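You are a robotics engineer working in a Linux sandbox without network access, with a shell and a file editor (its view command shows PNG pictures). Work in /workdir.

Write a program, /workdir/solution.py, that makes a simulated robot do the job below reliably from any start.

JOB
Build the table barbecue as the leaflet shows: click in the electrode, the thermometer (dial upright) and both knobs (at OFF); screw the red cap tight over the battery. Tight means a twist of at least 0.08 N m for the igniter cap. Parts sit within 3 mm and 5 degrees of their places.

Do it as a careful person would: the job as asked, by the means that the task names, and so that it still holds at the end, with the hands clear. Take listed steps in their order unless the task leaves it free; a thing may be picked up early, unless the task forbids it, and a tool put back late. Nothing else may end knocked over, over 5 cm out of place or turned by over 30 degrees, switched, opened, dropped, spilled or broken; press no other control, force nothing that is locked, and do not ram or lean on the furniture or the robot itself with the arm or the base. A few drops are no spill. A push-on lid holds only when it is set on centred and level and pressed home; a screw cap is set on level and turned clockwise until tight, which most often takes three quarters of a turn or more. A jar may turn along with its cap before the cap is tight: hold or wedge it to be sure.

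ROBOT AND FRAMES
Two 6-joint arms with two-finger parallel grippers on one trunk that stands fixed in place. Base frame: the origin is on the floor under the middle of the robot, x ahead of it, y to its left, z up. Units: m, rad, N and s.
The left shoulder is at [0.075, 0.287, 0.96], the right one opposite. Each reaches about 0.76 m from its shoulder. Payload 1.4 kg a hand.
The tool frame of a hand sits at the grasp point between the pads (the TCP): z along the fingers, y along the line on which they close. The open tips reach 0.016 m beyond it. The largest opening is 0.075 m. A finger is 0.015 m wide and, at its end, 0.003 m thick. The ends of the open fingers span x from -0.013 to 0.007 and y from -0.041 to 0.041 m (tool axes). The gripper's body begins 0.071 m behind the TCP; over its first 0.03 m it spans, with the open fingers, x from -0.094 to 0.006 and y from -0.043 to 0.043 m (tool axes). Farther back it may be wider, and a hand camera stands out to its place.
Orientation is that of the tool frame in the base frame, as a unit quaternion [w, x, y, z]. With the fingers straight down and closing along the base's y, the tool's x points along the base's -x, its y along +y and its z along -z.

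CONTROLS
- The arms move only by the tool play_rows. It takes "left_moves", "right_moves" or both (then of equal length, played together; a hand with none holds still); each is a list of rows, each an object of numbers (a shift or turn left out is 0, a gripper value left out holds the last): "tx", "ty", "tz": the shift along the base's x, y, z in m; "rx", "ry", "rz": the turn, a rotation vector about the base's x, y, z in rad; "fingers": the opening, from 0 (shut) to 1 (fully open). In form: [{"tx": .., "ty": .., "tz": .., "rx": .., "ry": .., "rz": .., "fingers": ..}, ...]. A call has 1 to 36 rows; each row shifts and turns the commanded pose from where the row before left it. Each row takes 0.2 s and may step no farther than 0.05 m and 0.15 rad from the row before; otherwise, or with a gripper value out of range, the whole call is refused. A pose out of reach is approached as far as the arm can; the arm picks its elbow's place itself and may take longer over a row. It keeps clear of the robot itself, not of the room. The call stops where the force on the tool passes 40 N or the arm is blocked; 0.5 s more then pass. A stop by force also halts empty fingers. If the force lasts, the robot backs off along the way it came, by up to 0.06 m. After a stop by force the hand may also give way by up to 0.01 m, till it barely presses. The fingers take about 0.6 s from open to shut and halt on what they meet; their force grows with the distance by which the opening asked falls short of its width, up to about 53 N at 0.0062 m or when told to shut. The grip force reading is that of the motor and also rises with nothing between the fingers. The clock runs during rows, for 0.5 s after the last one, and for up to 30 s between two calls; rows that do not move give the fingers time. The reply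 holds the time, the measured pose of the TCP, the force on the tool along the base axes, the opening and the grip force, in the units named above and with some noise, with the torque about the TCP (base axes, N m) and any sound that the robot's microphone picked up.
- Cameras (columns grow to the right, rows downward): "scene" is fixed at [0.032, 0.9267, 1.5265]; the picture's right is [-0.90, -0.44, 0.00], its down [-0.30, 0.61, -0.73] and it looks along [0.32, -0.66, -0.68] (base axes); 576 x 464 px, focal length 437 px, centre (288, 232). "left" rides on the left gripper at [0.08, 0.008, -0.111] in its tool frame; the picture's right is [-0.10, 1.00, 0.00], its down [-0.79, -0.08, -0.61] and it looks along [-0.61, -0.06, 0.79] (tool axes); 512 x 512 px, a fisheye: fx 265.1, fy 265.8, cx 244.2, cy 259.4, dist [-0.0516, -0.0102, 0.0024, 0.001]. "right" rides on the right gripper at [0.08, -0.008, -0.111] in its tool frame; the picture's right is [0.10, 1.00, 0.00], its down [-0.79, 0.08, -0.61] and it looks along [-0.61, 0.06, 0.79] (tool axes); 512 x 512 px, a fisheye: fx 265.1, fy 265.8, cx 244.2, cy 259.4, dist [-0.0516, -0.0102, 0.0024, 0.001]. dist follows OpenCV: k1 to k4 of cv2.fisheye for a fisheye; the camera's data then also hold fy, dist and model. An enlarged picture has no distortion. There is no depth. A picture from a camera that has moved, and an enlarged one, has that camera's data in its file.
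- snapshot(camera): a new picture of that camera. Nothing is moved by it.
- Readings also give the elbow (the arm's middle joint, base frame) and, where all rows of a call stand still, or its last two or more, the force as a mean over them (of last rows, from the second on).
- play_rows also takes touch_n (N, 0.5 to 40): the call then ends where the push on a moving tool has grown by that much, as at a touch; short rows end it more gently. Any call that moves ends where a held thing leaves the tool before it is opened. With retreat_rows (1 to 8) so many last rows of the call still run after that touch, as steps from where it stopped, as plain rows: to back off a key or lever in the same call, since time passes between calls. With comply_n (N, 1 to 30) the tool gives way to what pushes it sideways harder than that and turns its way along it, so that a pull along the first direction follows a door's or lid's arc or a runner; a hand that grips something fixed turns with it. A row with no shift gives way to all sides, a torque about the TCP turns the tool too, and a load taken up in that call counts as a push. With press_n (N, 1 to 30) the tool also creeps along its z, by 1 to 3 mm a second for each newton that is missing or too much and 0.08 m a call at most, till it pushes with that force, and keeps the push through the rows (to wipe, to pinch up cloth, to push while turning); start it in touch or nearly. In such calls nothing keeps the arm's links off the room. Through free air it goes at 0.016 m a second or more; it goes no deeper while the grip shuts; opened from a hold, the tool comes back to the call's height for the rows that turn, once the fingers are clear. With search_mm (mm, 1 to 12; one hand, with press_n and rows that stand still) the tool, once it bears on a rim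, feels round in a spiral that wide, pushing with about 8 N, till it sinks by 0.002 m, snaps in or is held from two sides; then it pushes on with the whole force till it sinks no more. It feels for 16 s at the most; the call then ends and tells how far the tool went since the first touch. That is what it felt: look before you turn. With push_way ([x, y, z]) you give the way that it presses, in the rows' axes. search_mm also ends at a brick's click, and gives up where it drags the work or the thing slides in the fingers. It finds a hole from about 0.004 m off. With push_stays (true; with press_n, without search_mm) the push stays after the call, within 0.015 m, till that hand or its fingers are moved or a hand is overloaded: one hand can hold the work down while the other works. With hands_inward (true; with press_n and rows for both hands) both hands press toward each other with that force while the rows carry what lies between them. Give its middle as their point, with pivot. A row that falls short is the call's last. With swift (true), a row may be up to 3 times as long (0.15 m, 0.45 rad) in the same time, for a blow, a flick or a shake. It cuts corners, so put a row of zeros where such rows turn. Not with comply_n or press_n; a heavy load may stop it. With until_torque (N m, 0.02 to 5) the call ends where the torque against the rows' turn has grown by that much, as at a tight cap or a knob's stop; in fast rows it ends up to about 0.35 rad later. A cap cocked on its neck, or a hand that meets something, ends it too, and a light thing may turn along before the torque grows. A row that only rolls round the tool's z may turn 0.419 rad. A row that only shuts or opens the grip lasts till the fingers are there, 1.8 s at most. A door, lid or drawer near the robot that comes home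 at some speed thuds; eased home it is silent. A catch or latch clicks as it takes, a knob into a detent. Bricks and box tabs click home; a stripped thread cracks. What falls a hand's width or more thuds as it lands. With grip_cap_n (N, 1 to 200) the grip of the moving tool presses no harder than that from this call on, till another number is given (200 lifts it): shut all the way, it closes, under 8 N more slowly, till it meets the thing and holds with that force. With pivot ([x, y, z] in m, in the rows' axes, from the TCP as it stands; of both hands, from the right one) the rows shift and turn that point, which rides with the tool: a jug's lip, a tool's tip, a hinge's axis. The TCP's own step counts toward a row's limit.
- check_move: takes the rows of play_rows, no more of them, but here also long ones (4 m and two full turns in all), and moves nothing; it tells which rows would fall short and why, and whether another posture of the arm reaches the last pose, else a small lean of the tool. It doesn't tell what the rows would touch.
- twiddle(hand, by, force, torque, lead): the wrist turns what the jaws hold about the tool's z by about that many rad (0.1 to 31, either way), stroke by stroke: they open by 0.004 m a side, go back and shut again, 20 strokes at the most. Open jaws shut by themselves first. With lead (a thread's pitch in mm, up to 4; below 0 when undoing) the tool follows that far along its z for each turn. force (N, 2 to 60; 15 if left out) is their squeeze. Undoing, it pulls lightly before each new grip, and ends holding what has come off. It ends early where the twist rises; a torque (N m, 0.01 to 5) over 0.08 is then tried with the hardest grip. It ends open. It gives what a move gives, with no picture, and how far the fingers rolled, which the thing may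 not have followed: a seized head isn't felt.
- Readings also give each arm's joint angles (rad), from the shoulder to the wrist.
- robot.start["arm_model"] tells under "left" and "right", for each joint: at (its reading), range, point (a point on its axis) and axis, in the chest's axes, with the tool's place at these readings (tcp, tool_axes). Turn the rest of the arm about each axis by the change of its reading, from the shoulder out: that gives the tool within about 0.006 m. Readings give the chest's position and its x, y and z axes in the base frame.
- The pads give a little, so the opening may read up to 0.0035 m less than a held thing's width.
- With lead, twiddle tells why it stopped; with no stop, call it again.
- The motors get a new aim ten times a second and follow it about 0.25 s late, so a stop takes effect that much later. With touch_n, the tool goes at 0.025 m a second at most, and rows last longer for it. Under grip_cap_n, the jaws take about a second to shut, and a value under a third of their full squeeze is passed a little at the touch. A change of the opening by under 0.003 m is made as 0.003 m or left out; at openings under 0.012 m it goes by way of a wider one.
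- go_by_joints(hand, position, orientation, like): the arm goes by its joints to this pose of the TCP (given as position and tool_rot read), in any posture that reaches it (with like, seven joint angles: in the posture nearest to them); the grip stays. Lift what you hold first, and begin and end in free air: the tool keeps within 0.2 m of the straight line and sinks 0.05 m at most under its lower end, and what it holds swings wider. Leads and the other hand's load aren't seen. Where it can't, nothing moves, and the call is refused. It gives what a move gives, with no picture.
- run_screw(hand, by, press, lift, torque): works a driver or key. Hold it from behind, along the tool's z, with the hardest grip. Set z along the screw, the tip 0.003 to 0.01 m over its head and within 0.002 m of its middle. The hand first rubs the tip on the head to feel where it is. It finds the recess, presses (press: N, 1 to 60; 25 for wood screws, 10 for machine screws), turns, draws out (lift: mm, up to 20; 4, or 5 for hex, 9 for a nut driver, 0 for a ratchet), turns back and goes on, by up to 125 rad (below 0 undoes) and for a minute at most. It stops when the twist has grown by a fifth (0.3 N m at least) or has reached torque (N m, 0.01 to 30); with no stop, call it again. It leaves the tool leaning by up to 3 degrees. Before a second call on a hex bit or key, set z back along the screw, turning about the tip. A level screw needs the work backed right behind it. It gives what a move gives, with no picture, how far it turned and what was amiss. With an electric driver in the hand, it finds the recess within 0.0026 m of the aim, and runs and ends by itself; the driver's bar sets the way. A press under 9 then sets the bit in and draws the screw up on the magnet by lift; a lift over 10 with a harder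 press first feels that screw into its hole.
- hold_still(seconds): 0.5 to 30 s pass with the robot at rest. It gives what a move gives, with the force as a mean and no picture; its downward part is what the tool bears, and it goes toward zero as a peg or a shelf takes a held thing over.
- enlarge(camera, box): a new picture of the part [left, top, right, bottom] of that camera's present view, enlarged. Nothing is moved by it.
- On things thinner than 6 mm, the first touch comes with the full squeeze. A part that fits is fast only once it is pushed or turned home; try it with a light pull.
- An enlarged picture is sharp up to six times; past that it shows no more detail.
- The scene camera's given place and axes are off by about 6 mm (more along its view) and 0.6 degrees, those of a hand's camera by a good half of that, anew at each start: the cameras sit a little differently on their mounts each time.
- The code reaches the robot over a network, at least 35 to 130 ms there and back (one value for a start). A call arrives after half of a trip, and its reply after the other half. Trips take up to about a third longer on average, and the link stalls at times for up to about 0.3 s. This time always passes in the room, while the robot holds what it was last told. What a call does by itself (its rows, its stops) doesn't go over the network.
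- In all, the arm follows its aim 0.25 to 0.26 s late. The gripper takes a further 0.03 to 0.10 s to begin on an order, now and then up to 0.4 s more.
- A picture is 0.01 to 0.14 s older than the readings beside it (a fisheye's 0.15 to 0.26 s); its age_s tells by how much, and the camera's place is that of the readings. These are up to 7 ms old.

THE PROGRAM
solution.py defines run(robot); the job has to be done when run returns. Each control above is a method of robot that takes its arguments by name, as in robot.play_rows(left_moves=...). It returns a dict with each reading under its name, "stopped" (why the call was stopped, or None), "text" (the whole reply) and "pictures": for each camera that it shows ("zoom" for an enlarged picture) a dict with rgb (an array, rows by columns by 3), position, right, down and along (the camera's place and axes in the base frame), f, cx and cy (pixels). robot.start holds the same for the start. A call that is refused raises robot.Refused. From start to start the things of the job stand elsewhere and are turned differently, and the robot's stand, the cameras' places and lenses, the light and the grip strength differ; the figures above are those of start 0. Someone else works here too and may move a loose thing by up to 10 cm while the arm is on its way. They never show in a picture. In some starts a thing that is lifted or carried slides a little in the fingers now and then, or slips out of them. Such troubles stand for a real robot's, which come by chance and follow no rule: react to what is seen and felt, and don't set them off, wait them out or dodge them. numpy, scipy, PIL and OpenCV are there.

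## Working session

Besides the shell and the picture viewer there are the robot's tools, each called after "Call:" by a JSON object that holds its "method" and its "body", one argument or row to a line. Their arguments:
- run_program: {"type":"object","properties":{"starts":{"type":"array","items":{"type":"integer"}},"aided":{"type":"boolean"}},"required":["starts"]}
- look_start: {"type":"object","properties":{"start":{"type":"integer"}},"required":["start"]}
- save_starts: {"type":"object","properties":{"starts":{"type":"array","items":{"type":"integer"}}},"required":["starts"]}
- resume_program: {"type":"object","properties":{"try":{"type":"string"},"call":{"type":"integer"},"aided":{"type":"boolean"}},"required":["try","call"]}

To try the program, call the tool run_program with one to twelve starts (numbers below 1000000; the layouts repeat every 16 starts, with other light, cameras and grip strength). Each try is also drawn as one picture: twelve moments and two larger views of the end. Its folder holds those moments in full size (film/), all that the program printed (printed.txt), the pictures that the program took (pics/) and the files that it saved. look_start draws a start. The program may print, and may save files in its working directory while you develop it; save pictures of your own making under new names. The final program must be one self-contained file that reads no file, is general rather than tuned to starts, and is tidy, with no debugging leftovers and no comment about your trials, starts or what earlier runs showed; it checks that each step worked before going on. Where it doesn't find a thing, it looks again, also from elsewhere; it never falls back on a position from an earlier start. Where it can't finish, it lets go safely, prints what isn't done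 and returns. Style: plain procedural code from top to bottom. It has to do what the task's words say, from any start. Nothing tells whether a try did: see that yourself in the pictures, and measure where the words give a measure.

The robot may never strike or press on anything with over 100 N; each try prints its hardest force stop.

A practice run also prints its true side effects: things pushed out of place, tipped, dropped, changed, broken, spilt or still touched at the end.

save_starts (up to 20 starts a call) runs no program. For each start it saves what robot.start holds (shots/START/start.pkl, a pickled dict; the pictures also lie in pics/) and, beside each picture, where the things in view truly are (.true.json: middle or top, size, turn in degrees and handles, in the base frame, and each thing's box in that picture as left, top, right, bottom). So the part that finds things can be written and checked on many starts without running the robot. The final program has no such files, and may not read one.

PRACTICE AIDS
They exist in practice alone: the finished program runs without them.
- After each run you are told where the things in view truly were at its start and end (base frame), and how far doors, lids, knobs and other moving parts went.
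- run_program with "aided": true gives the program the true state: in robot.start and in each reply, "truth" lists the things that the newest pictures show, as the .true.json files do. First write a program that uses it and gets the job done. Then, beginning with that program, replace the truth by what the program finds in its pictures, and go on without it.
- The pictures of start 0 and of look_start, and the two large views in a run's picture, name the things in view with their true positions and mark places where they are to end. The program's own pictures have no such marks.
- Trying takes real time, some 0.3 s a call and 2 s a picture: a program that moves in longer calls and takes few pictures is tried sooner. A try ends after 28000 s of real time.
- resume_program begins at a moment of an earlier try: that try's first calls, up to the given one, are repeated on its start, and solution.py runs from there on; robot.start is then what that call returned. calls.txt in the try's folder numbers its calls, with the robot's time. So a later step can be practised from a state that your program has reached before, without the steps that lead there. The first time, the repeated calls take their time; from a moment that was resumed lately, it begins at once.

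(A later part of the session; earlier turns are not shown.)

```bash
cd /workdir && cat src/m_job.py
```

```text
# ---------------------------------------------------------------- the job

ATTEMPTS = 7
STARTED = ("cap", "thermometer")
IN_SEAT = doubt(0.7, 0.4, 0.5, 0.6)


def seat_miss(name, seat):
    """How far a part is from its seat, as a share of the 3 mm and 5 degrees that are allowed."""
    facts, T = kind_of(name), inverse(where(host_of(name))) @ where(name)
    middle = (facts["shell"]["low"] + facts["shell"]["high"]) / 2 * UP
    turned_by = min(norm(step_to(S, T)[3:]) for S in alike(facts, seat))
    return max(norm(carry(T, middle) - carry(seat, middle)) / (3 * MM),
               (tilt_of(T) if facts["turns"] == ROUND else turned_by) / (5 * DEG))


def check_seated(name, hand):
    """Looks at a part that was let go at its seat, and at its fellows; one that does not sit right has to be done again."""
    lens = picture(hand)
    take_bearings(lens)
    seen = [observe(name, lens, tries=10), look_closely(name, hand)]
    if not any(seen) and observe(name, lens, boldness=2, tries=12, least=0.3) is False:
        lose(name)
        raise Trouble("it is not where it was put")
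    for fellow in things(NODES[name]["kind"]):
        if NODES[fellow]["seat"] is not None and share_in_view(fellow, lens) > 0.4 and observe(fellow, lens):
            if seat_miss(fellow, NODES[fellow]["seat"]) > 1:
                NODES[fellow]["seat"] = None
    if NODES[name]["seat"] is None:
        raise Trouble("it does not sit right")


def make_fast(name, seat, release):
    """Turns and presses home the held part, which stands in its seat, and lets go; tells whether it is done.

    The cap and the thermometer are left standing where one grip is not enough or something goes wrong."""
    hand, host = holder_of(name), host_of(name)
    try:
        done = name != "thermometer" or set_upright(name, seat)
        if done and rule_of(name)["press"]:
            press_home(name, seat)
        if name == "cap":
            screw_tight(name, release)
    except Trouble:
        if name in STARTED and name in things():
            let_go(name, hand, host, 7 * MM)
        raise
    let_go(name, hand, host, 7 * MM)
    if done:
        rest = min(alike(kind_of(name), seat), key=lambda T: norm(step_to(T, seat if name in STARTED else release)[3:]))
        set_node(name, host, rest, IN_SEAT, wander=3 * SEATED, seat=seat)
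        RIG["daring"] = 0.0
    if rule_of(name)["press"] or name == "cap":
        look_at(name, hand)
    else:
        check_seated(name, hand)
    return done


def started(name, seat):
    """Whether a part that is not to be pulled out again stands in its seat already."""
    if name not in STARTED or NODES[name]["parent"] != host_of(name):
        return False
    error = seat_error(name, seat)
    return norm(error[:2]) < 4 * MM and error[2] < 17 * MM and tilt_of(where(name)) < 12 * DEG


def pick_up(name, seat):
    """Takes a loose part, or pushes it aside or rights it first; returns the plan if it holds the part now."""
    plan = plan_move(name, seat)
    direct = plan["cramped"] if plan["cost"] < NEVER else NEVER
    fetch = plan_fetch(name) if name in FALLEN or direct >= NEVER else dict(cost=NEVER)
    best = min(direct, fetch["cost"] + 4)
    if best > 3.5 + 8 * (name in FALLEN) and NODES[name]["parent"] == "table" and middle_of(name)[2] < table_height() + 0.03:
        push = plan_push(name)
        if push["cost"] < min(best, NEVER) - 1.5:
            return push_aside(name, push)
    if best >= NEVER:
        RIG["daring"] = min(RIG["daring"] + 0.35, 1)
        scan_from(HANDS[int(middle_of(name)[1] < -0.03)], middle_of(name), CHANCE.uniform(-0.6, 0.6))
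        raise Trouble("there is no way to hold it")
    if best < direct:
        if take(name, fetch):
            set_down(name, *plan_rest(name))
        return None
    RIG["grip"] = plan
    if not take(name, plan):
        return None
    if plan["seated"] and NODES[name]["kind"] in MARKS:
        find_marks(name, plan["hand"])
        return plan_move(name, seat)
    return plan


def fit_part(name, seat):
    """Brings one part to its seat, by way of a push or a new grip where that is needed, unless it has to be sought."""
    for _ in range(9):
        if name not in things():
            return
        if started(name, seat):
            RIG["grip"] = plan = plan_turn(name, seat)
            if plan["cost"] >= NEVER:
                raise Trouble("there is no way to turn it")
            if grasp(name, plan) and make_fast(name, seat, seat):
                return
            continue
        plan = plan_move(name, seat) if holder_of(name) else pick_up(name, seat)
        if not plan:
            continue
        if plan["cost"] >= NEVER:
            set_down(name, *plan_rest(name))
        elif plan["seated"]:
            feed_in(name, plan["pose"])
            if make_fast(name, seat, plan["pose"]):
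                return
        else:
            set_down(name, plan["host"], plan["pose"])
    raise Trouble("no grip brings it to its seat")


def choose_part(kind_name, seat):
    """The part for a seat: one that is under way already, or else the handiest."""
    def loose():
        return [name for name in things(kind_name) if NODES[name]["seat"] is None]

    if LOST or not loose() or not things("firebox"):
        search(["firebox"] + names_of(kind_name) * (not loose()))
    if not loose() or not things("firebox"):
        raise Trouble("it is not to be found")
    names = [name for name in loose() if NODES[name]["parent"] != "table" or name in FALLEN] or loose()
    return names[0] if len(names) == 1 else min(names, key=lambda name: plan_move(name, seat)["cost"])


def back_off(hand):
    """Opens a hand that holds nothing, and lifts it clear of what is near."""
    if not load_of(hand):
        set_fingers(hand, ARMS[hand]["gap"] + 0.008)
    for _ in range(5):
        above = raised(where(hand), 0.02)
        dots = arm_dots(hand, [true_joints(hand)])
        if dots[0, :, 2].min() > table_height() + 0.14 or not arm_room(hand, joints_for(hand, above)) > 0.02:
            return
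        if clearance(dots + 0.02 * UP, room_bodies())[0] < 0.01 or glide(hand, above, 0.2, wait=0):
            return


def recover(kind_name, attempt):
    """After a mishap the grip that was tried is shunned, and the robot backs off and takes its bearings anew."""
    plan = RIG.pop("grip", None)
    if plan:
        facts = KINDS[kind_name]
        near = np.array([norm(step_to(T, facts["tools"][plan["way"]]) * (9, 9, 9, 1, 1, 1)) < 0.15 for T in facts["tools"]])
        facts["shunned"][HANDS.index(plan["hand"]), near] += 1.0
    hand = max(HANDS, key=lambda hand: norm(where(hand)[:3, 3] - PARKED[hand][:3, 3]))
    back_off(hand)
    if not LOST and things("firebox") and load_of(hand) != "hood":
        scan_from(hand, middle_of("firebox"), 0.3 * attempt * (-1) ** attempt)
    if load_of(hand) and (attempt % 2 or NODES[load_of(hand)]["astray"]):
        set_down(load_of(hand), *plan_rest(load_of(hand)))


def open_seats():
    """The seats that are still empty, in the leaflet's order; of those for one kind, the far ones come first."""
    ahead = where("firebox")[0, :3] if "firebox" in NODES else np.zeros(3)
    return [(kind_name, seat) for kind_name, rule in SEATS.items()
            for seat in sorted(rule["seats"], key=lambda seat: -round(ahead[0]) * seat[0, 3])
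            if not any(np.array_equal(NODES[name]["seat"], seat) for name in things(kind_name))]


def assemble():
    """Fills seat after seat; a mishap is followed by a new attempt, till one kind of part has had too many."""
    mishaps = dict.fromkeys(SEATS, 0)
    for _ in range(60):
        if not open_seats():
            return
        kind_name, seat = open_seats()[0]
        try:
            fit_part(choose_part(kind_name, seat), seat)
            RIG.pop("grip", None)
        except Trouble as trouble:
            print(f"{kind_name}: {trouble}")
            try:
                recover(kind_name, mishaps[kind_name])
            except Trouble as further:
                print(f"{kind_name}: {further}")
            mishaps[kind_name] += 1
            if mishaps[kind_name] >= ATTEMPTS + len(SEATS[kind_name]["seats"]):
                return


def clear_hands():
    for hand in sorted(HANDS, key=lambda hand: -norm(where(hand)[:3, 3] - PARKED[hand][:3, 3])):
        for step in (back_off, lambda hand: load_of(hand) and set_down(load_of(hand), *plan_rest(load_of(hand))),
                     lambda hand: travel(hand, PARKED[hand], False)):
            try:
                step(hand)
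            except Trouble as trouble:
                print(f"{hand} hand: {trouble}")


def run(robot):
    RIG["robot"] = robot
    describe_kinds()
    begin_belief(robot.start)
    for hand in HANDS:
        find_own_fingers(hand, dict(ARMS[hand]["lens"], hand=hand))
    try:
        find_stand()
        survey((0, 0.5, -0.5), set(missing()) - {"rack"})
        RIG["surveyed"] = True
        assemble()
    except Trouble as trouble:
        print(trouble)
    clear_hands()
    undone = [kind_name for kind_name, _ in open_seats()]
    print("Not done: " + ", ".join(undone) if undone else "The barbecue is built.")
```

```bash
cd /workdir && cat dev/fake.py && cat dev/rt.py && cat dev/h_drop.py dev/h_full.py
```

```text
# kinematic stand-in for the robot: checks plans and routes offline
import os,sys;os.environ['OPENBLAS_NUM_THREADS']='1'
os.makedirs('/tmp/fake'+sys.argv[1],exist_ok=True)
exec(open('/workdir/dev/rt.py').read())
class Fake:
    Refused=Exception
    def __init__(s,st): s.start=st;s.t=0;s.T={h:pose(Rotation.from_quat(st[h+'_tool_rot'],scalar_first=True).as_matrix(),st[h+'_position']) for h in HANDS};s.g={h:.075 for h in HANDS};s.low=(1,'')
    def play_rows(s,left_moves=(),right_moves=(),**o):
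        stop=None
        for h,rows in zip(HANDS,(left_moves,right_moves)):
            for r in rows:
                st=np.array([r.get(k,0) for k in('tx','ty','tz','rx','ry','rz')]);assert norm(st[:3])<=.05 and norm(st[3:])<=.15
                s.T[h]=nudge(s.T[h],st);s.t+=.2
                if 'fingers' in r: s.g[h]=r['fingers']*.075 or DEV['width']
                if joint_room(joints_for(h,s.T[h]))<0: print('LIMIT',h,np.round(joint_room(joints_for(h,s.T[h]))*1000),[f.name for f in traceback.extract_stack() if 'src' in f.filename][-6:-2])
        rep=dict(stopped=stop,time_s=s.t,heard='snap' if 'press_n' in o else None)
        for h in HANDS:
            rep.update({h+'_position':s.T[h][:3,3],h+'_tool_rot':Rotation.from_matrix(s.T[h][:3,:3]).as_quat(scalar_first=True),h+'_joint angles':np.insert(joints_for(h,s.T[h]),2,0),h+'_finger_gap':s.g[h],h+'_force':[0,0,0],h+'_wrist_torque':[0,0,0],h+'_gripper_force':0})
        return rep
FRICTION[:]=1e-9;BACKLASH[:]=0
def picture(h,around=None): return dict(hand=h)
def observe(*a,**k): return True
def save(t): pass
def tell(*a): pass
_take=take
def take(n,p): DEV['width']=p['width'];DEV['w']+=p['hand'][0];return _take(n,p)
def fake_start(s):
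    os.chdir('/tmp/fake'+sys.argv[1]);open('log.txt','w');st=pickle.load(open(f'/workdir/shots/{s}/start.pkl','rb'));RIG['robot']=Proxy(Fake(st));NODES.clear();BELIEF['cov']=np.zeros((0,0));begin_belief(st);enter_truth(all_truth(s),s)
def look_about(h): return {}
def scan(h): pass
def take_bearings(l): return True
def share_in_view(*a): return 1
def find_marks(n,h): return True
def screw_tight(n,s): pass
_grasp3=grasp
def grasp(n,p): DEV['width']=p['width'];DEV['w']+='.';return _grasp3(n,p)
def look_at(*a): return True
def seat_miss(*a): return 0
_lower=lower
def lower(h,aim,*a,**k):
    n=load_of(h)
    if n and DEV.get('floor') is not None: aim=raised(aim,max(0,DEV['floor']-(aim@NODES[n]['T'])[2,3]))
    _lower(h,aim,*a,**k)
_sd=set_down
def set_down(n,h,s): DEV['floor']=(where(h)@s)[2,3];_sd(n,h,s)
_pi=feed_in
def feed_in(n,r): DEV['floor']=(where(host_of(n))@r)[2,3];_pi(n,r)
def check_ends(*a): pass
_fp=fit_part
def fit_part(n,s):
    DEV['w']+=' '+n[:3]+':';t=time.time();_fp(n,s)
    if time.time()-t>20: DEV['w']+=f'({time.time()-t:.0f}s)'
if __name__=='__main__':
    describe_kinds();only=[a for a in sys.argv[1:] if not a.isdigit()]
    for s in [int(a) for a in sys.argv[1:] if a.isdigit()]:
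        fake_start(s);DEV['w']='';t=time.time()
        for k in KINDS.values():
            if 'shunned' in k: k['shunned']*=0
        for k in SEATS:
            for n,seat in zip(things(k),SEATS[k]['seats']):
                if only and k not in only and list(SEATS).index(k)<max(map(list(SEATS).index,only)): set_node(n,host_of(n),seat,SEATED,seat=seat)
                elif only and k not in only: NODES[n]['seat']=seat
        _assemble();clear_hands()
        print(s,DEV['w'],[k for k,_ in open_seats()],f"robot {DEV['t']:.0f}s real {time.time()-t:.0f}",flush=True)
import glob,pickle,time,sys,json,traceback,os
for _f in sorted(glob.glob('/workdir/src/[a-z]_*.py')): exec(compile(open(_f).read(),_f,'exec'))
exec(open('/workdir/dev/truth.py').read())
np.set_printoptions(precision=1,suppress=True,linewidth=170)
DEV=dict(calls=0,t=0,truth={},depth=0,pic=0,t0=time.time(),seat=None)
def log(*a):
    with open('log.txt','a') as f: print(f"{DEV['calls']:4d} {DEV['t']:5.0f}"+' '*DEV['depth'],*a,file=f)
def fmt(s): return ' '.join(f'{v:.1f}' for v in s[:3]/MM)+' |'+' '.join(f'{v:.1f}' for v in s[3:]/DEG)
class Proxy:
    def __init__(s,r): s.r=r;s.start=r.start;s.Refused=r.Refused
    def __getattr__(s,n):
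        def f(**k):
            if n=='play_rows' and DEV.get('drop'):
                h,at=DEV['drop'];rows=k.get(h+'_moves')
                if not load_of(h) or 'press_n' in k: DEV['drop']=None
                elif rows and DEV['t']+.2*len(rows)>at:
                    DEV['drop']=None;i=max(int((at-DEV['t'])/.2),0);rows=[dict(r) for r in (rows+[{}]*3)[:i+3]];rows[i]['fingers']=min((ARMS[h]['gap']+.009)/WIDEST,1)
                    log('INJECT',load_of(h),'held at',middle_of(load_of(h))/MM);f(**{h+'_moves':rows});rep=f(**{h+'_moves':[{'fingers':0},{},{}]});return dict(rep,stopped='the thing left the tool')
            rep=getattr(s.r,n)(**k);DEV['calls']+=1;DEV['t']=rep.get('time_s',DEV['t']);DEV['last']=rep
            if rep.get('truth'): DEV['truth']=rep['truth']
            DEV.setdefault('rec',[]).append((DEV['calls'],n,k,{a:b for a,b in rep.items() if a not in('pictures','truth')}))
            if n not in('snapshot','enlarge'):
                h=k.get('hand') or ('left' if 'left_moves' in k else 'right');ex={a:b for a,b in k.items() if 'moves' not in a}
                odd={a:b for a,b in rep.items() if not a.startswith(('left_','right_','chest','stops so','stopped in','hardest')) and 'joints allow' not in a and a not in('text','pictures','time_s','truth') and b}
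                DEV['odd']={a:str(b)[:70] for a,b in odd.items() if a!='stopped'};odd={a:str(b)[:90] for a,b in odd.items()}
                if not DEV.get('quiet'): log('.',n[:4],h[0],len(k.get(h+'_moves',[])),ex or '',np.array(rep[h+'_position'])*1000,'F',np.round(rep.get(h+'_mean force',rep[h+'_force']),1),'g',rep[h+'_finger_gap'],odd or '')
            return rep
        return f
def traced(name,show=lambda *a,**k:'',after=None):
    g=globals();f=g[name]
    def w(*a,**k):
        log(name.upper(),show(*a,**k));DEV['depth']+=1
        try:
            r=f(*a,**k)
            if after: after(r,*a,**k)
            return r
        except Trouble as e: log('TROUBLE',name,e);raise
        finally: DEV['depth']-=1
    g[name]=w
_picture=picture
def flush_picture():
    l=DEV.pop('lens',None)
    if l is None: return
    os.makedirs('ov',exist_ok=True);C=l['C']
    im=l['rgb'].copy();sc=1.5 if 'dist' in l else 1.0
    im=cv2.resize(im,None,fx=sc,fy=sc,interpolation=cv2.INTER_CUBIC)
    for u,col in l['marks']:
        u=(u*sc).astype(int);im[u[:,1],u[:,0]]=col
    if 'dist' in l: im=im[30:560,40:710]
    cv2.imwrite(f"ov/{l['n']:04d}.png",im[...,::-1])
    pickle.dump(l['state'],open(f"ov/{l['n']:04d}.pkl",'wb'))
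def state(): return pickle.dumps(dict(NODES=NODES,LOST=LOST,FALLEN=FALLEN,ARMS={h:{k:(v if k!='lens' else {a:b for a,b in v.items() if a not in('rgb','tones')}) for k,v in a.items()} for h,a in ARMS.items()},BELIEF=BELIEF,RIG={k:v for k,v in RIG.items() if k not in('robot','views')}))
def picture(hand,around=None):
    flush_picture();l=_picture(hand,around);l['n']=DEV['calls']
    DEV['lens']=dict(l,C=where(hand+' camera'),marks=[],state=(dict(l,truth=DEV['truth']),state()));return l
_sight=sight
def sight(*a,**k):
    DEV['fit']=r=_sight(*a,**k);return r
_observe=observe
def observe(name,lens,*a,**k):
    cam=lens['hand']+' camera';before=inverse(where(cam))@where(name);r=_observe(name,lens,*a,**k);f=DEV['fit'];C=where(cam)
    if r is not None:
        log('see',name,lens.get('n'),'W' if 'dist' in lens else 'Z',r,f"{f['score']:.2f} {f['count']}",fmt(step_to(C@before,where(name))))
        if DEV.get('lens',{}).get('n')==lens.get('n'):
            B=inverse(C);e=edge_points(lens,kind_of(name)['mesh'],B@where(name),[(m,B@S) for m,S in in_the_way(name)],3)
            DEV['lens']['marks'].append((e['pixel'],(255,0,0) if not r else (255,255,0) if name in('firebox',) else (255,0,255)))
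    return r
def true_rel(name,host):
    T={}
    for n in(name,host):
        c=[t for t in DEV['truth'] if truth_kind(t)==NODES[n]['kind']]
        if not c: return None
        T[n]=min((truth_pose(t) for t in c),key=lambda A:norm(A[:3,3]-(inverse(where('table'))@where(n))[:3,3]))
    return inverse(T[host])@T[name]
def tell(name,seat):
    T=true_rel(name,host_of(name))
    log('SEAT',name,'believed',fmt(seat_error(name,seat)),' true','' if T is None else f"{(T[:3,3]-seat[:3,3])/MM} tilt {tilt_of(T)/DEG:.0f} yaw {wrap(yaw_of(T)-yaw_of(seat))/DEG:.0f}")
def save(tag):
    log('friction',*[ARMS[h]['friction']/DEG*10 for h in HANDS]);flush_picture();os.makedirs('st',exist_ok=True);open(f"st/{DEV['calls']}.pkl",'wb').write(state());log('SAVE',tag,f"real {time.time()-DEV['t0']:.0f}")
def restore(path):
    d=pickle.load(open(path,'rb'))
    RIG['surveyed']=True
    for k,v in d.items(): globals()[k].update(v)
    for n in things(): NODES[n].setdefault('seat',None);NODES[n].setdefault('astray',False)
    for a in ARMS.values(): a.setdefault('flank',np.zeros(6));a.setdefault('lag',np.zeros(6))
    DEV['calls']=int(os.path.basename(path)[:-4])
traced('travel',lambda h,T,*a,**k:f'{h} {np.round(T[:3,3]*1000)} tilt {180-tilt_of(T)/DEG:.0f}')
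traced('take',lambda n,p:f"{n} {p['hand']} cost {p['cost']:.1f}",lambda r,n,p:r and (log('held',fmt(step_to(inverse(p['tool']),NODES[n]['T']))),save('took '+n)))
traced('set_down',lambda n,h,s:f'{n} {h} {s[:3,3]*1000}',lambda r,n,*a:save('down '+n))
traced('feed_in',lambda n,r:n+f' roll {tilt_of(r)/DEG:.0f}')
traced('make_fast',lambda n,s,r:n,lambda r,n,s,_:(tell(n,s),save('put '+n)))
def REPORT_MARKS(n,l,c,m): log('marks',n,l.get('n'),f'facing {c:.2f} peak {m.max()-np.median(m):.2f} at {wrap(m.argmax()*DEG)/DEG:.0f}')
for _n in('push_aside','set_upright','screw_tight','press_home','find_marks','check_seated','lose','search','back_off','recover','find_firebox_anew','reach_back','find_fallen','plan_fetch'): traced(_n,lambda a,*b,**k:a if isinstance(a,(str,list)) else '')
_print=print
def print(*a,**k):
    if 'file' in k: return _print(*a,**k)
    _print(*a,**k);log('PRINT',*a)
_assemble=assemble
def assemble():
    log('FOUND',*['%s %.0f/%.0f;'%((n,)+truth_error(NODES[n]['kind'],where(n))) for n in things() if n!='stand' and NODES[n]['parent']=='table'],'stand',(where('stand')[:2,3]-ROOM[layout()]-np.array([.0124,.0064]))/MM,'MISSING',missing())
    for h in HANDS: log(h,ARMS[h]['errors'][:9]/DEG,fmt(step_to(ARMS[h]['mount'],NODES[h+' camera']['T'])))
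    pickle.dump(DEV.get('cands'),open('cands.pkl','wb'));save('survey');_assemble()
whole=run
_las=look_at_seat
def look_at_seat(n,s,*a,**k): r=_las(n,s,*a,**k);tell(n,s);return r
traced('let_go',lambda n,*a:n)
def _wrap_aim(name):
    f=globals()[name]
    def w(hand,aim,points,*a,**k):
        old=DEV.get('aim');DEV['aim']=aim;c=DEV['calls'];b=offset_to(hand,aim,points);DEV['depth']+=2
        try: r=f(hand,aim,points,*a,**k)
        finally: DEV['depth']-=2;DEV['aim']=old
        log(name,DEV['calls']-c,'calls',-b/MM,'->',-offset_to(hand,aim,points)/MM,'rot',step_to(aim,where(hand))[3:]/DEG);return r
    globals()[name]=w
_wrap_aim('home_in');_wrap_aim('lower')
_shove=shove
def shove(hand,points,move,wrist=(0,0,0)):
    q0=DEV.get('quiet');DEV['quiet']=True;p=carry(where(hand),points).mean(0);_shove(hand,points,move,wrist);DEV['quiet']=q0;aim=DEV.get('aim')
    log('>',move/MM,*(['w',np.array(wrist)/DEG] if any(wrist) else []),'did',(carry(where(hand),points).mean(0)-p)/MM,*(['at',-offset_to(hand,aim,points)/MM] if aim is not None else []),'F',ARMS[hand]['force'],DEV['odd'] or '')
def aided_start(robot,s):
    begin_belief(robot.start);enter_truth(all_truth(s),s,2)
    for h in HANDS: log('fingers',h,find_own_fingers(h,dict(ARMS[h]['lens'],hand=h)))
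    for i,(h,x,y,turn) in enumerate([('left',-.24,0,0),('left',-.37,-.13,-.4),('left',-.36,.28,0),('left',-.22,-.02,-.9),('right',-.25,-.05,.3),('right',-.36,-.2,0),('right',-.17,-.26,0)]):
        travel(h,view_of(h,carry(where('stand'),np.array([x,y,.03])),turn));l=picture(h)
        observe('firebox',l,1,16 if i in(0,4) else 5)
        for k in('grate','hood','cap','knob','cup','tent'):
            for n in things(k): observe(n,l)
        log('fingers',h,find_own_fingers(h,l))
    for h in HANDS: log(h,ARMS[h]['errors'][:9]/DEG,fmt(step_to(ARMS[h]['mount'],NODES[h+' camera']['T'])))
    save('survey')
def dev_run(robot,job):
    RIG['robot']=Proxy(robot);describe_kinds()
    try: job(RIG['robot'])
    except Exception: log(traceback.format_exc());print(traceback.format_exc()[-60:])
    finally: flush_picture();pickle.dump(DEV.get('rec'),open('rec.pkl','wb'))
def layout(): return int(os.getcwd().split('start')[-1].split('_')[0])%16
def restore_ov(run,n):
    l,st=pickle.load(open(glob.glob(f'/workdir/runs/{run}*')[0]+f'/ov/{n:04d}.pkl','rb'))
    for k,v in pickle.loads(st).items(): globals()[k].update(v)
    DEV['calls']=n

def REPORT_FALLEN(n,b,views,pool):
    k=n.split()[0];log('fallen',n,f"m {b['merit']:.2f} r {b['rank']:.2f} pool {len(pool)} at",mid_of(k,b['T'])/MM,f"tilt {tilt_of(b['T'])/DEG:.0f}",'true',[(t['centre'],t.get('tilt')) for t in DEV['truth'] if truth_kind(t)==k])
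    os.makedirs('ov',exist_ok=True);ims=[]
    for v in views:
        l=sharpest(n,b['T'],v);e=edge_points(l,KINDS[k]['mesh'],inverse(l['outlook'][0])@b['T'],[],3);im=l['rgb'].copy();u=e['pixel'].astype(int);im[u[:,1],u[:,0]]=(255,0,255);ims.append(cv2.resize(im,(400,400),interpolation=cv2.INTER_AREA))
    cv2.imwrite(f"ov/fallen{DEV['calls']}.png",np.hstack(ims)[...,::-1])
    pickle.dump((n,[[{a:c for a,c in l.items() if a not in('odds','tones')} for l in v] for v in views],[(r,[v is o for v in views].index(True)) for r,o in pool],state(),DEV['truth']),open(f"ov/fallen{DEV['calls']}.pkl",'wb'))
def mid_of(k,T): return carry(T,(KINDS[k]['shell']['low']+KINDS[k]['shell']['high'])/2)
def truth_error(k,T):
    TT=[(truth_kind(t),raised(truth_pose(t),.74)) for t in list(DEV['truth'])+all_truth(layout())]
    if things('firebox') and k!='firebox': T=next(A for a,A in TT if a=='firebox')@inverse(where('firebox'))@T
    c=[A for a,A in TT if a==k]
    if not c: return np.nan,np.nan
    A=min(c,key=lambda A:norm(mid_of(k,A)-mid_of(k,T)));lie=abs(A[2,2])<.9
    return norm(mid_of(k,A)-mid_of(k,T))/MM,(np.arccos(np.clip(A[:3,2]@T[:3,2],-1,1)) if KINDS[k]['turns']==ROUND else min(norm(step_to(T,B)[3:]) for B in alike(KINDS[k],A)))/DEG
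def REPORT(name,lens,r):
    k=name.split()[0];e,a=truth_error(k,r['T'])
    log('cand',name,lens.get('n'),'Z' if 'box' in lens else 'W',f"m {r['merit']:.2f} s {r['score']:.2f} c {r['colour']:.2f} b {r['bare']:.2f} v {r['shown']:.2f} err {e:.0f} {a:.0f}")
    DEV.setdefault('cands',[]).append(dict(name=name,n=lens.get('n'),zoom='box' in lens,e=e,a=a,**{k:r[k] for k in('merit','score','colour','bare','shown','T','guess')}))
_scan=scan
def scan(h):
    _scan(h);log('stand now',(where('stand')[:2,3]-ROOM[layout()]-np.array([.0124,.0064]))/MM,'missing',len(missing()))

_choose=choose_part;SKIP=[]
def odd_truth():
    for t in DEV['truth']:
        k=truth_kind(t)
        if k in SEATS:
            T=truth_pose(t)
            if not any(truth_kind(u)==k and norm(truth_pose(u)[:3,3]-T[:3,3])<.004 for u in all_truth(layout())) and not any(NODES[n]['seat'] is not None and norm(middle_of(n)[:2]-T[:2,3])<.03 for n in things(k)): log('TRUE',k,T[:3,3]/MM,'tilt %.0f'%(tilt_of(T)/DEG))
def choose_part(k,s):
    try: return _choose(k,s)
    except Trouble:
        save('notfound');SKIP.append((k,s));raise
_open=open_seats
def open_seats(): return [(k,s) for k,s in _open() if not any(k==a and s is b for a,b in SKIP)]
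_survey=survey
def survey(rounds,wanted): _survey(rounds if rounds[0]==0 else rounds[:DEV.get('rounds',1)],wanted)
_scan2=scan
def scan(h):
    _scan2(h)
    if LOST: odd_truth()

_grasp=grasp;DICE=np.random.default_rng(int(time.time()))
def grasp(name,plan):
    r=_grasp(name,plan)
    if r and NODES[name]['origin']!=None and not started_now(name) and DICE.random()<DEV.get('p',{}).get(NODES[name]['kind'],DEV.get('p',{}).get('all',0)) and DEV.get('drops',0)<DEV.get('most',99):
        DEV['drop']=(plan['hand'],DEV['t']+DICE.uniform(1.8,8));DEV['drops']=DEV.get('drops',0)+1
    return r
def started_now(name): return name in STARTED and middle_of(name)[2]>table_height()+.08
_recover=recover
def recover(k,attempt):
    try: _recover(k,attempt)
    finally:
        if attempt>=DEV.get('patience',5):
            log('SKIPPED',k);SKIP.append(open_seats()[0])
exec(open('/workdir/dev/rt.py').read())
def run(robot):
    DEV.update(quiet=True,p=dict(all=.25),most=5);dev_run(robot,whole)
exec(open('/workdir/dev/rt.py').read())
def run(robot):
    DEV['quiet']=True;dev_run(robot,whole)
```

```bash
cd /workdir && cat src/k_handle.py
```

```text
# ---------------------------------------------------------------- taking and laying down

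SEATED = doubt(1, 1, 1, 1)


def look_at(name, hand):
    """A wide picture for the surroundings and the thing; whether it is where it is believed to be."""
    lens = picture(hand)
    take_bearings(lens)
    return observe(name, lens)


def look_closely(name, hand):
    return observe(name, picture(hand, corners_of(name)))


def opening_for(name, plan):
    """The widest opening, up to the usual one, that the neighbours leave room for."""
    tools, bodies = (where(name) @ plan["tool"])[None], obstacles(name)
    gaps = plan["width"] + np.linspace(kind_of(name)["slack"], 7 * MM, 4)
    return gaps[np.argmin([hand_crowding(tools, gap, bodies)[0] + 0.15 * k for k, gap in enumerate(gaps)])]


def way_up(name, T):
    """The way out for open fingers: plumb, unless a thing that lies askew makes the jaws slant."""
    return unit(UP - T[2, 1] * T[:3, 1]) if name in FALLEN else UP


def way_out(hand, T, lift, gap, name):
    """Two poses that lead from T into the open: a little up, then up and aside if there is more room that way."""
    dots, bodies, up = hand_at(gap)["shell"]["dots"], obstacles(name), way_up(name, T)
    if holder_of(name):
        dots = np.vstack([dots, carry(NODES[name]["T"], kind_of(name)["shell"]["dots"][::2])])
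    first = shift(*up * min(lift, 0.02 if holder_of(name) else 0.012)) @ T
    asides = [(0, 0)] + [(r * np.cos(a), r * np.sin(a)) for r in (0.008, 0.018) for a in np.arange(8) * np.pi / 4]
    ends = np.array([shift(x, y, lift) @ shift(*0.03 * up * (1, 1, 0)) @ T for x, y in asides])
    room = np.minimum(clearance(carry(ends, dots), bodies, 0.012), clearance(carry((first + ends) / 2, dots), bodies, 0.012))
    reach = np.minimum(arm_room(hand, joints_for(hand, ends)), 0.1)
    return first, ends[np.argmax(room + 0.2 * reach - 0.25 * norm(np.array(asides)))]


def confirm(name, hand):
    if not any([look_at(name, hand), look_closely(name, hand)]):
        lose(name)
        raise Trouble("it is not where it was")


def check_ends(name, lens):
    """The electrode's two ends can only be told apart from close by."""
    flip = shift(0, 0, 0.024) @ pose(rot_x(np.pi))
    kept, flipped = (sight(name, lens, where(name) @ T, doubt(2, 1, 0.3, 3), 3, 1)["score"] for T in (np.eye(4), flip))
    if flipped > kept + 0.04:
        NODES[name]["T"] = NODES[name]["T"] @ flip
        loosen(name, NODES[name]["wander"])
        raise Trouble("it lies the other way round")


def grasp(name, plan):
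    """Shuts the fingers on a thing; gives up, and says so, where a closer look shows that the plan does not suit."""
    hand, gap = plan["hand"], opening_for(name, plan)
    pad = carry(inverse(plan["tool"]), plan["point"])[None]

    def approach():
        T = standing(name) @ plan["tool"]
        return (T,) + way_out(hand, T, lift_at(where(name)), gap, name)

    def cost():
        costs = hold_costs(plan["tool"][None], np.array([plan["width"]]), standing(name)[None], obstacles(name))
        return costs[HANDS.index(hand), 0, 0]

    planned = cost()
    travel(hand, approach()[2], gap=gap)
    for first in (True, False):
        confirm(name, hand)
        if cost() > planned + 2.5:
            return False
        home_in(hand, approach()[2], pad, 2.5 * MM, tries=3)
        glide(hand, approach()[1], 0.2, wait=2)
        lens = picture(hand, corners_of(name))
        if observe(name, lens) is not False or not first:
            break
        glide(hand, approach()[2], 0.2, wait=2)
    if name == "electrode":
        check_ends(name, lens)
    T, low, _ = approach()
    home_in(hand, low, pad, 1.2 * MM, 3 * DEG, 2 * DEG, 3)
    lower(hand, T, pad, 0.004, way_up(name, T))
    if offset_to(hand, T, pad)[2] < -6 * MM:
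        raise Trouble("the hand does not get down to it")
    set_fingers(hand, 0, kind_of(name)["squeeze"])
    if abs(ARMS[hand]["gap"] - plan["width"]) > 5 * MM:
        loosen(name, NODES[name]["wander"])
        raise Trouble("the fingers missed it")
    note_grip(name, hand, plan)
    return True


def take(name, plan):
    hand = plan["hand"]
    if not grasp(name, plan):
        return False
    for T in way_out(hand, where(hand), lift_at(where(name)), ARMS[hand]["gap"], name):
        glide(hand, T, 0.25, wait=2)
    check_load(name, picture(hand, corners_of(name)))
    return True


def find_marks(name, hand):
    """Turns what is believed of a round thing about its axis to where its marks are seen, and tells whether they are."""
    node, lens = NODES[name], picture(hand, corners_of(name))
    observe(name, lens)
    turn = turn_to_marks(name, lens, where(name))
    if turn is None:
        return False
    node["T"] = node["T"] @ turn
    if holder_of(name):
        node["point"] = carry(inverse(turn), node["point"])
    loosen(name, np.r_[0, 0, 0, node["T"][:3, 2] * 2 * DEG][:, None])
    observe(name, lens)
    return True


def note_grip(name, hand, plan):
    """The jaws centre and square what they hold; it can still slide and turn between the pads."""
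    T = inverse(where(hand)) @ where(name)
    point = carry(T, plan["point"]) * (1, 0, 1)
    R = rot(np.cross(T[:3, :3] @ plan["tool"][:3, 1], (0, 1, 0))) @ T[:3, :3]
    T = pose(R, point - R @ plan["point"])
    arm = lever(T[:3, 3] - point)
    NODES[name]["origin"] = [("table", NODES[name]["T"], 1.0)] * (NODES[name]["parent"] == "table" and name not in FALLEN)
    FALLEN.discard(name)
    set_node(name, hand, T, arm @ np.diag([MM, 0.5 * MM, MM, 1.5 * DEG, 2 * DEG, 1.5 * DEG]), point=plan["point"], seat=None,
             astray=False, width=plan["width"], wander=arm @ np.diag([2 * MM, 0.3 * MM, 2 * MM, DEG, 4 * DEG, DEG]))


def check_load(name, lens):
    """Looks at the held thing; if it is in plain view but not as it was held, it is sought in all the ways that it can
    swing or roll between the pads."""
    hand, node = holder_of(name), NODES[name]
    if observe(name, lens) is not False:
        return
    if share_in_view(name, lens) < 0.65 * share_in_view(name, lens, [(hand_at(ARMS[hand]["gap"])["mesh"], where(hand))]):
        return
    axes = [np.eye(3)[1]] + [node["T"][:3, k] for k, kind_name in enumerate(("hood", "burner")) if node["kind"] == kind_name]
    pivot, spread = carry(node["T"], node["point"]), 1.5 * both(where(hand)[:3, :3]) @ node["wander"]
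    swings = [where(hand) @ pose(rot(a * axis), pivot) @ shift(*-pivot) @ node["T"]
              for axis in axes for a in np.arange(-56, 57, 8) * DEG]
    best = max((sight(name, lens, T, spread, 1) for T in swings), key=lambda result: result["score"] * min(result["count"], 80))
    if best["score"] < (0.33 if name == "hood" else 0.38):
        node["astray"] = True
        raise Trouble("it has shifted in the fingers")
    set_node(name, hand, inverse(where(hand)) @ best["T"], node["wander"])
    take_fit(name, hand + " camera", best, mesh_error(name, hand + " camera"))


def let_go(name, hand, host, slack):
    if holder_of(name):
        reparent(name, host)
    set_fingers(hand, NODES[name]["width"] + slack)
    loosen(name, SEATED)
    NODES[name]["wander"] = 2 * SEATED
    for T in way_out(hand, where(hand), lift_at(where(name)), ARMS[hand]["gap"], name):
        glide(hand, T, 0.15, wait=2)


def tool_for(name, host, seat, height):
    """The tool's pose that holds the thing this high over a seat in the host's frame."""
    return raised(where(host) @ seat, height) @ inverse(NODES[name]["T"])


def set_down(name, host, seat):
    """Stands the held thing on a flat place; if it is let go askew, or not as it was believed to be held, it has to be
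    looked for again."""
    hand, astray, foot = holder_of(name), NODES[name]["astray"], NODES[name]["T"][None, :3, 3]
    askew = min(abs(tilt_of(seat) - tilt_of(rest)) for rest in kind_of(name)["rests"]) > 2 * DEG
    travel(hand, tool_for(name, host, seat, 0.03))
    lens = picture(hand)
    take_bearings(lens)
    if not astray:
        if not askew:
            check_load(name, lens)
        home_in(hand, tool_for(name, host, seat, 0.03), foot, 3 * MM, tries=2)
        glide(hand, tool_for(name, host, seat, 0.007), 0.2, wait=2)
    lower(hand, tool_for(name, host, seat, -0.002 if askew else -0.008), foot, 0.004 if astray else 0.002)
    if askew or astray:
        FALLEN.add(name)
        let_go(name, hand, host, 0.02)
        return lose(name, True)
    let_go(name, hand, host, 9 * MM)
    T = NODES[name]["T"]
    T = pose(rot(np.cross(T[:3, :3] @ seat[2, :3], UP)) @ T[:3, :3], (T[0, 3], T[1, 3], seat[2, 3]))
    set_node(name, host, T, doubt(3, 0.1, 0.1, 3), wander=WANDERS.get(name, ON_TABLE))
    confirm(name, hand)


def push_aside(name, push):
    hand, tip, back = push["hand"], np.array([(0, 0, 0.014)]), shift(0, 0, -0.04)
    travel(hand, where(name) @ push["tools"][0] @ back, gap=0.0)
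    look_at(name, hand) or confirm(name, hand)
    start, end = where(name) @ push["tools"]
    home_in(hand, start @ back, tip, 2 * MM, tries=3)
    glide(hand, start @ shift(0, 0, -0.012), 0.2, wait=2)
    lower(hand, start @ shift(0, 0, 0.005 * push["pressed"]), tip, 0.004, -start[:3, 2])
    glide(hand, end, 0.08, wait=2, **dict(press_n=4, push_way=[0, 0, -1]) if push["pressed"] else {})
    set_node(name, "table", inverse(where("table")) @ shift(*push["move"]) @ where(name), doubt(4, 0.1, 0.1, 5))
    glide(hand, shift(*-4 * MM * unit(push["move"])) @ end @ back, 0.2, wait=2)
    travel(hand, view_of(hand, middle_of(name), distances=(0.24, 0.3)))
    confirm(name, hand)


# ---------------------------------------------------------------- putting in

PROBES = MM * np.array([(0, 0), (0, 0), (0, 1), (0, -1), (1.3, 0), (-1.3, 0), (2.5, 0), (-2.5, 0)])


def look_at_seat(name, seat, closely=True):
    """Looks at the held part and at what it goes into; tells whether that was in its place."""
    hand, host = holder_of(name), host_of(name)
    lens = picture(hand)
    seen = take_bearings(lens) if host == "firebox" else observe(host, lens)
    if closely and kind_of(name)["shell"]["high"][1] < 0.03:
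        lens = picture(hand, corners_of(name))
    check_load(name, lens)
    return seen


def line_up(name, seat, height, tolerance, lean):
    """Looks and corrects in turn until the held part is over its seat."""
    hand, twist = holder_of(name), rule_of(name)["twist"]
    for turn in range(4):
        look_at_seat(name, seat, closely=turn == 0)
        aim, foot = tool_for(name, host_of(name), seat, height), NODES[name]["T"][None, :3, 3]
        if home_in(hand, aim, foot, tolerance * (1 + turn / 5), lean, twist, 3):
            return


def seat_error(name, seat):
    return step_to(seat, inverse(where(host_of(name))) @ where(name))


def come_to_gate(name, seat, lift):
    """Brings the held part from above, where it is best seen, through the narrow places to just over its seat."""
    hand, host, rule = holder_of(name), host_of(name), rule_of(name)
    line_up(name, seat, lift, 2 * MM, 1.2 * DEG)
    for height in rule["narrows"]:
        glide(hand, tool_for(name, host, seat, height), 0.2, wait=2)
        line_up(name, seat, height, MM, 2.5 * DEG)
        lower(hand, tool_for(name, host, seat, rule["gate"] + MM), NODES[name]["T"][None, :3, 3], 0.004)
    if not len(rule["narrows"]):
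        glide(hand, tool_for(name, host, seat, rule["gate"] + MM), 0.2, wait=2)


def feed_in(name, seat):
    """Lowers the held part into its seat. Where it comes to rest on a rim, it is lifted and tried a little aside;
    where a rim has held up one end, it is brought in anew, away from that end."""
    hand, host, rule = holder_of(name), host_of(name), rule_of(name)
    lift = max(lift_at(where(host) @ seat), rule["gate"] + 0.008)
    above = np.array([tool_for(name, host, seat, lift + extra) for extra in (0.03, 0.02, 0.01, 0)])
    travel(hand, above[np.argmin(reach_costs(above, 0)[HANDS.index(hand)] + np.arange(4))])
    if look_at_seat(name, seat, False) is False and host == "firebox":
        raise Trouble("the firebox is not where it was")
    glide(hand, tool_for(name, host, seat, lift), 0.2, wait=2)
    come_to_gate(name, seat, lift)
    across, away = (inverse(where(host)) @ where(hand))[:2, 1], np.zeros(2)
    for ahead, aside in PROBES:
        tried = shift(*away + aside * across + ahead * across[::-1] * (1, -1), 0) @ seat
        line_up(name, tried, rule["gate"], 0.65 * MM, 2.5 * DEG)
        foot = NODES[name]["T"][None, :3, 3]
        lower(hand, tool_for(name, host, tried, 0 if rule["drop"] or name == "cap" else -4 * MM), foot)
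        look_at_seat(name, seat)
        height, lean = seat_error(name, seat)[2], np.cross(seat_error(name, seat)[3:], UP)[:2]
        if height < rule["home"]:
            return
        if norm(lean) > 4 * DEG and kind_of(name)["shell"]["high"][1] > 0.03:
            away = np.clip(away + 1.2 * MM * unit(lean), -3 * MM, 3 * MM)
            glide(hand, raised(where(hand), max(lift - height, 0)), 0.15, wait=2)
            come_to_gate(name, shift(*away, 0) @ seat, lift)
        elif height < rule["gate"] - 7 * MM:
            glide(hand, raised(where(hand), rule["gate"] + 5 * MM - height), 0.1)
            glide(hand, tool_for(name, host, seat, rule["gate"] + MM), 0.1)
        else:
            shove(hand, foot, max(rule["gate"] - height, 3 * MM) * UP)
    raise Trouble("it does not go in")


def press_home(name, seat):
    hand, force = holder_of(name), rule_of(name)["press"]
    for push in (force, 1.5 * force):
        RIG["heard"] = ""
        play(hand, [{}] * 15, press_n=push, push_way=[0, 0, -1])
        play(hand, [{}] * 6, press_n=1, push_way=[0, 0, -1])
        if "snap" in RIG["heard"]:
            return
        look_at_seat(name, seat)
    if seat_error(name, seat)[2] > 1.5 * MM:
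        raise Trouble("it does not click")
```

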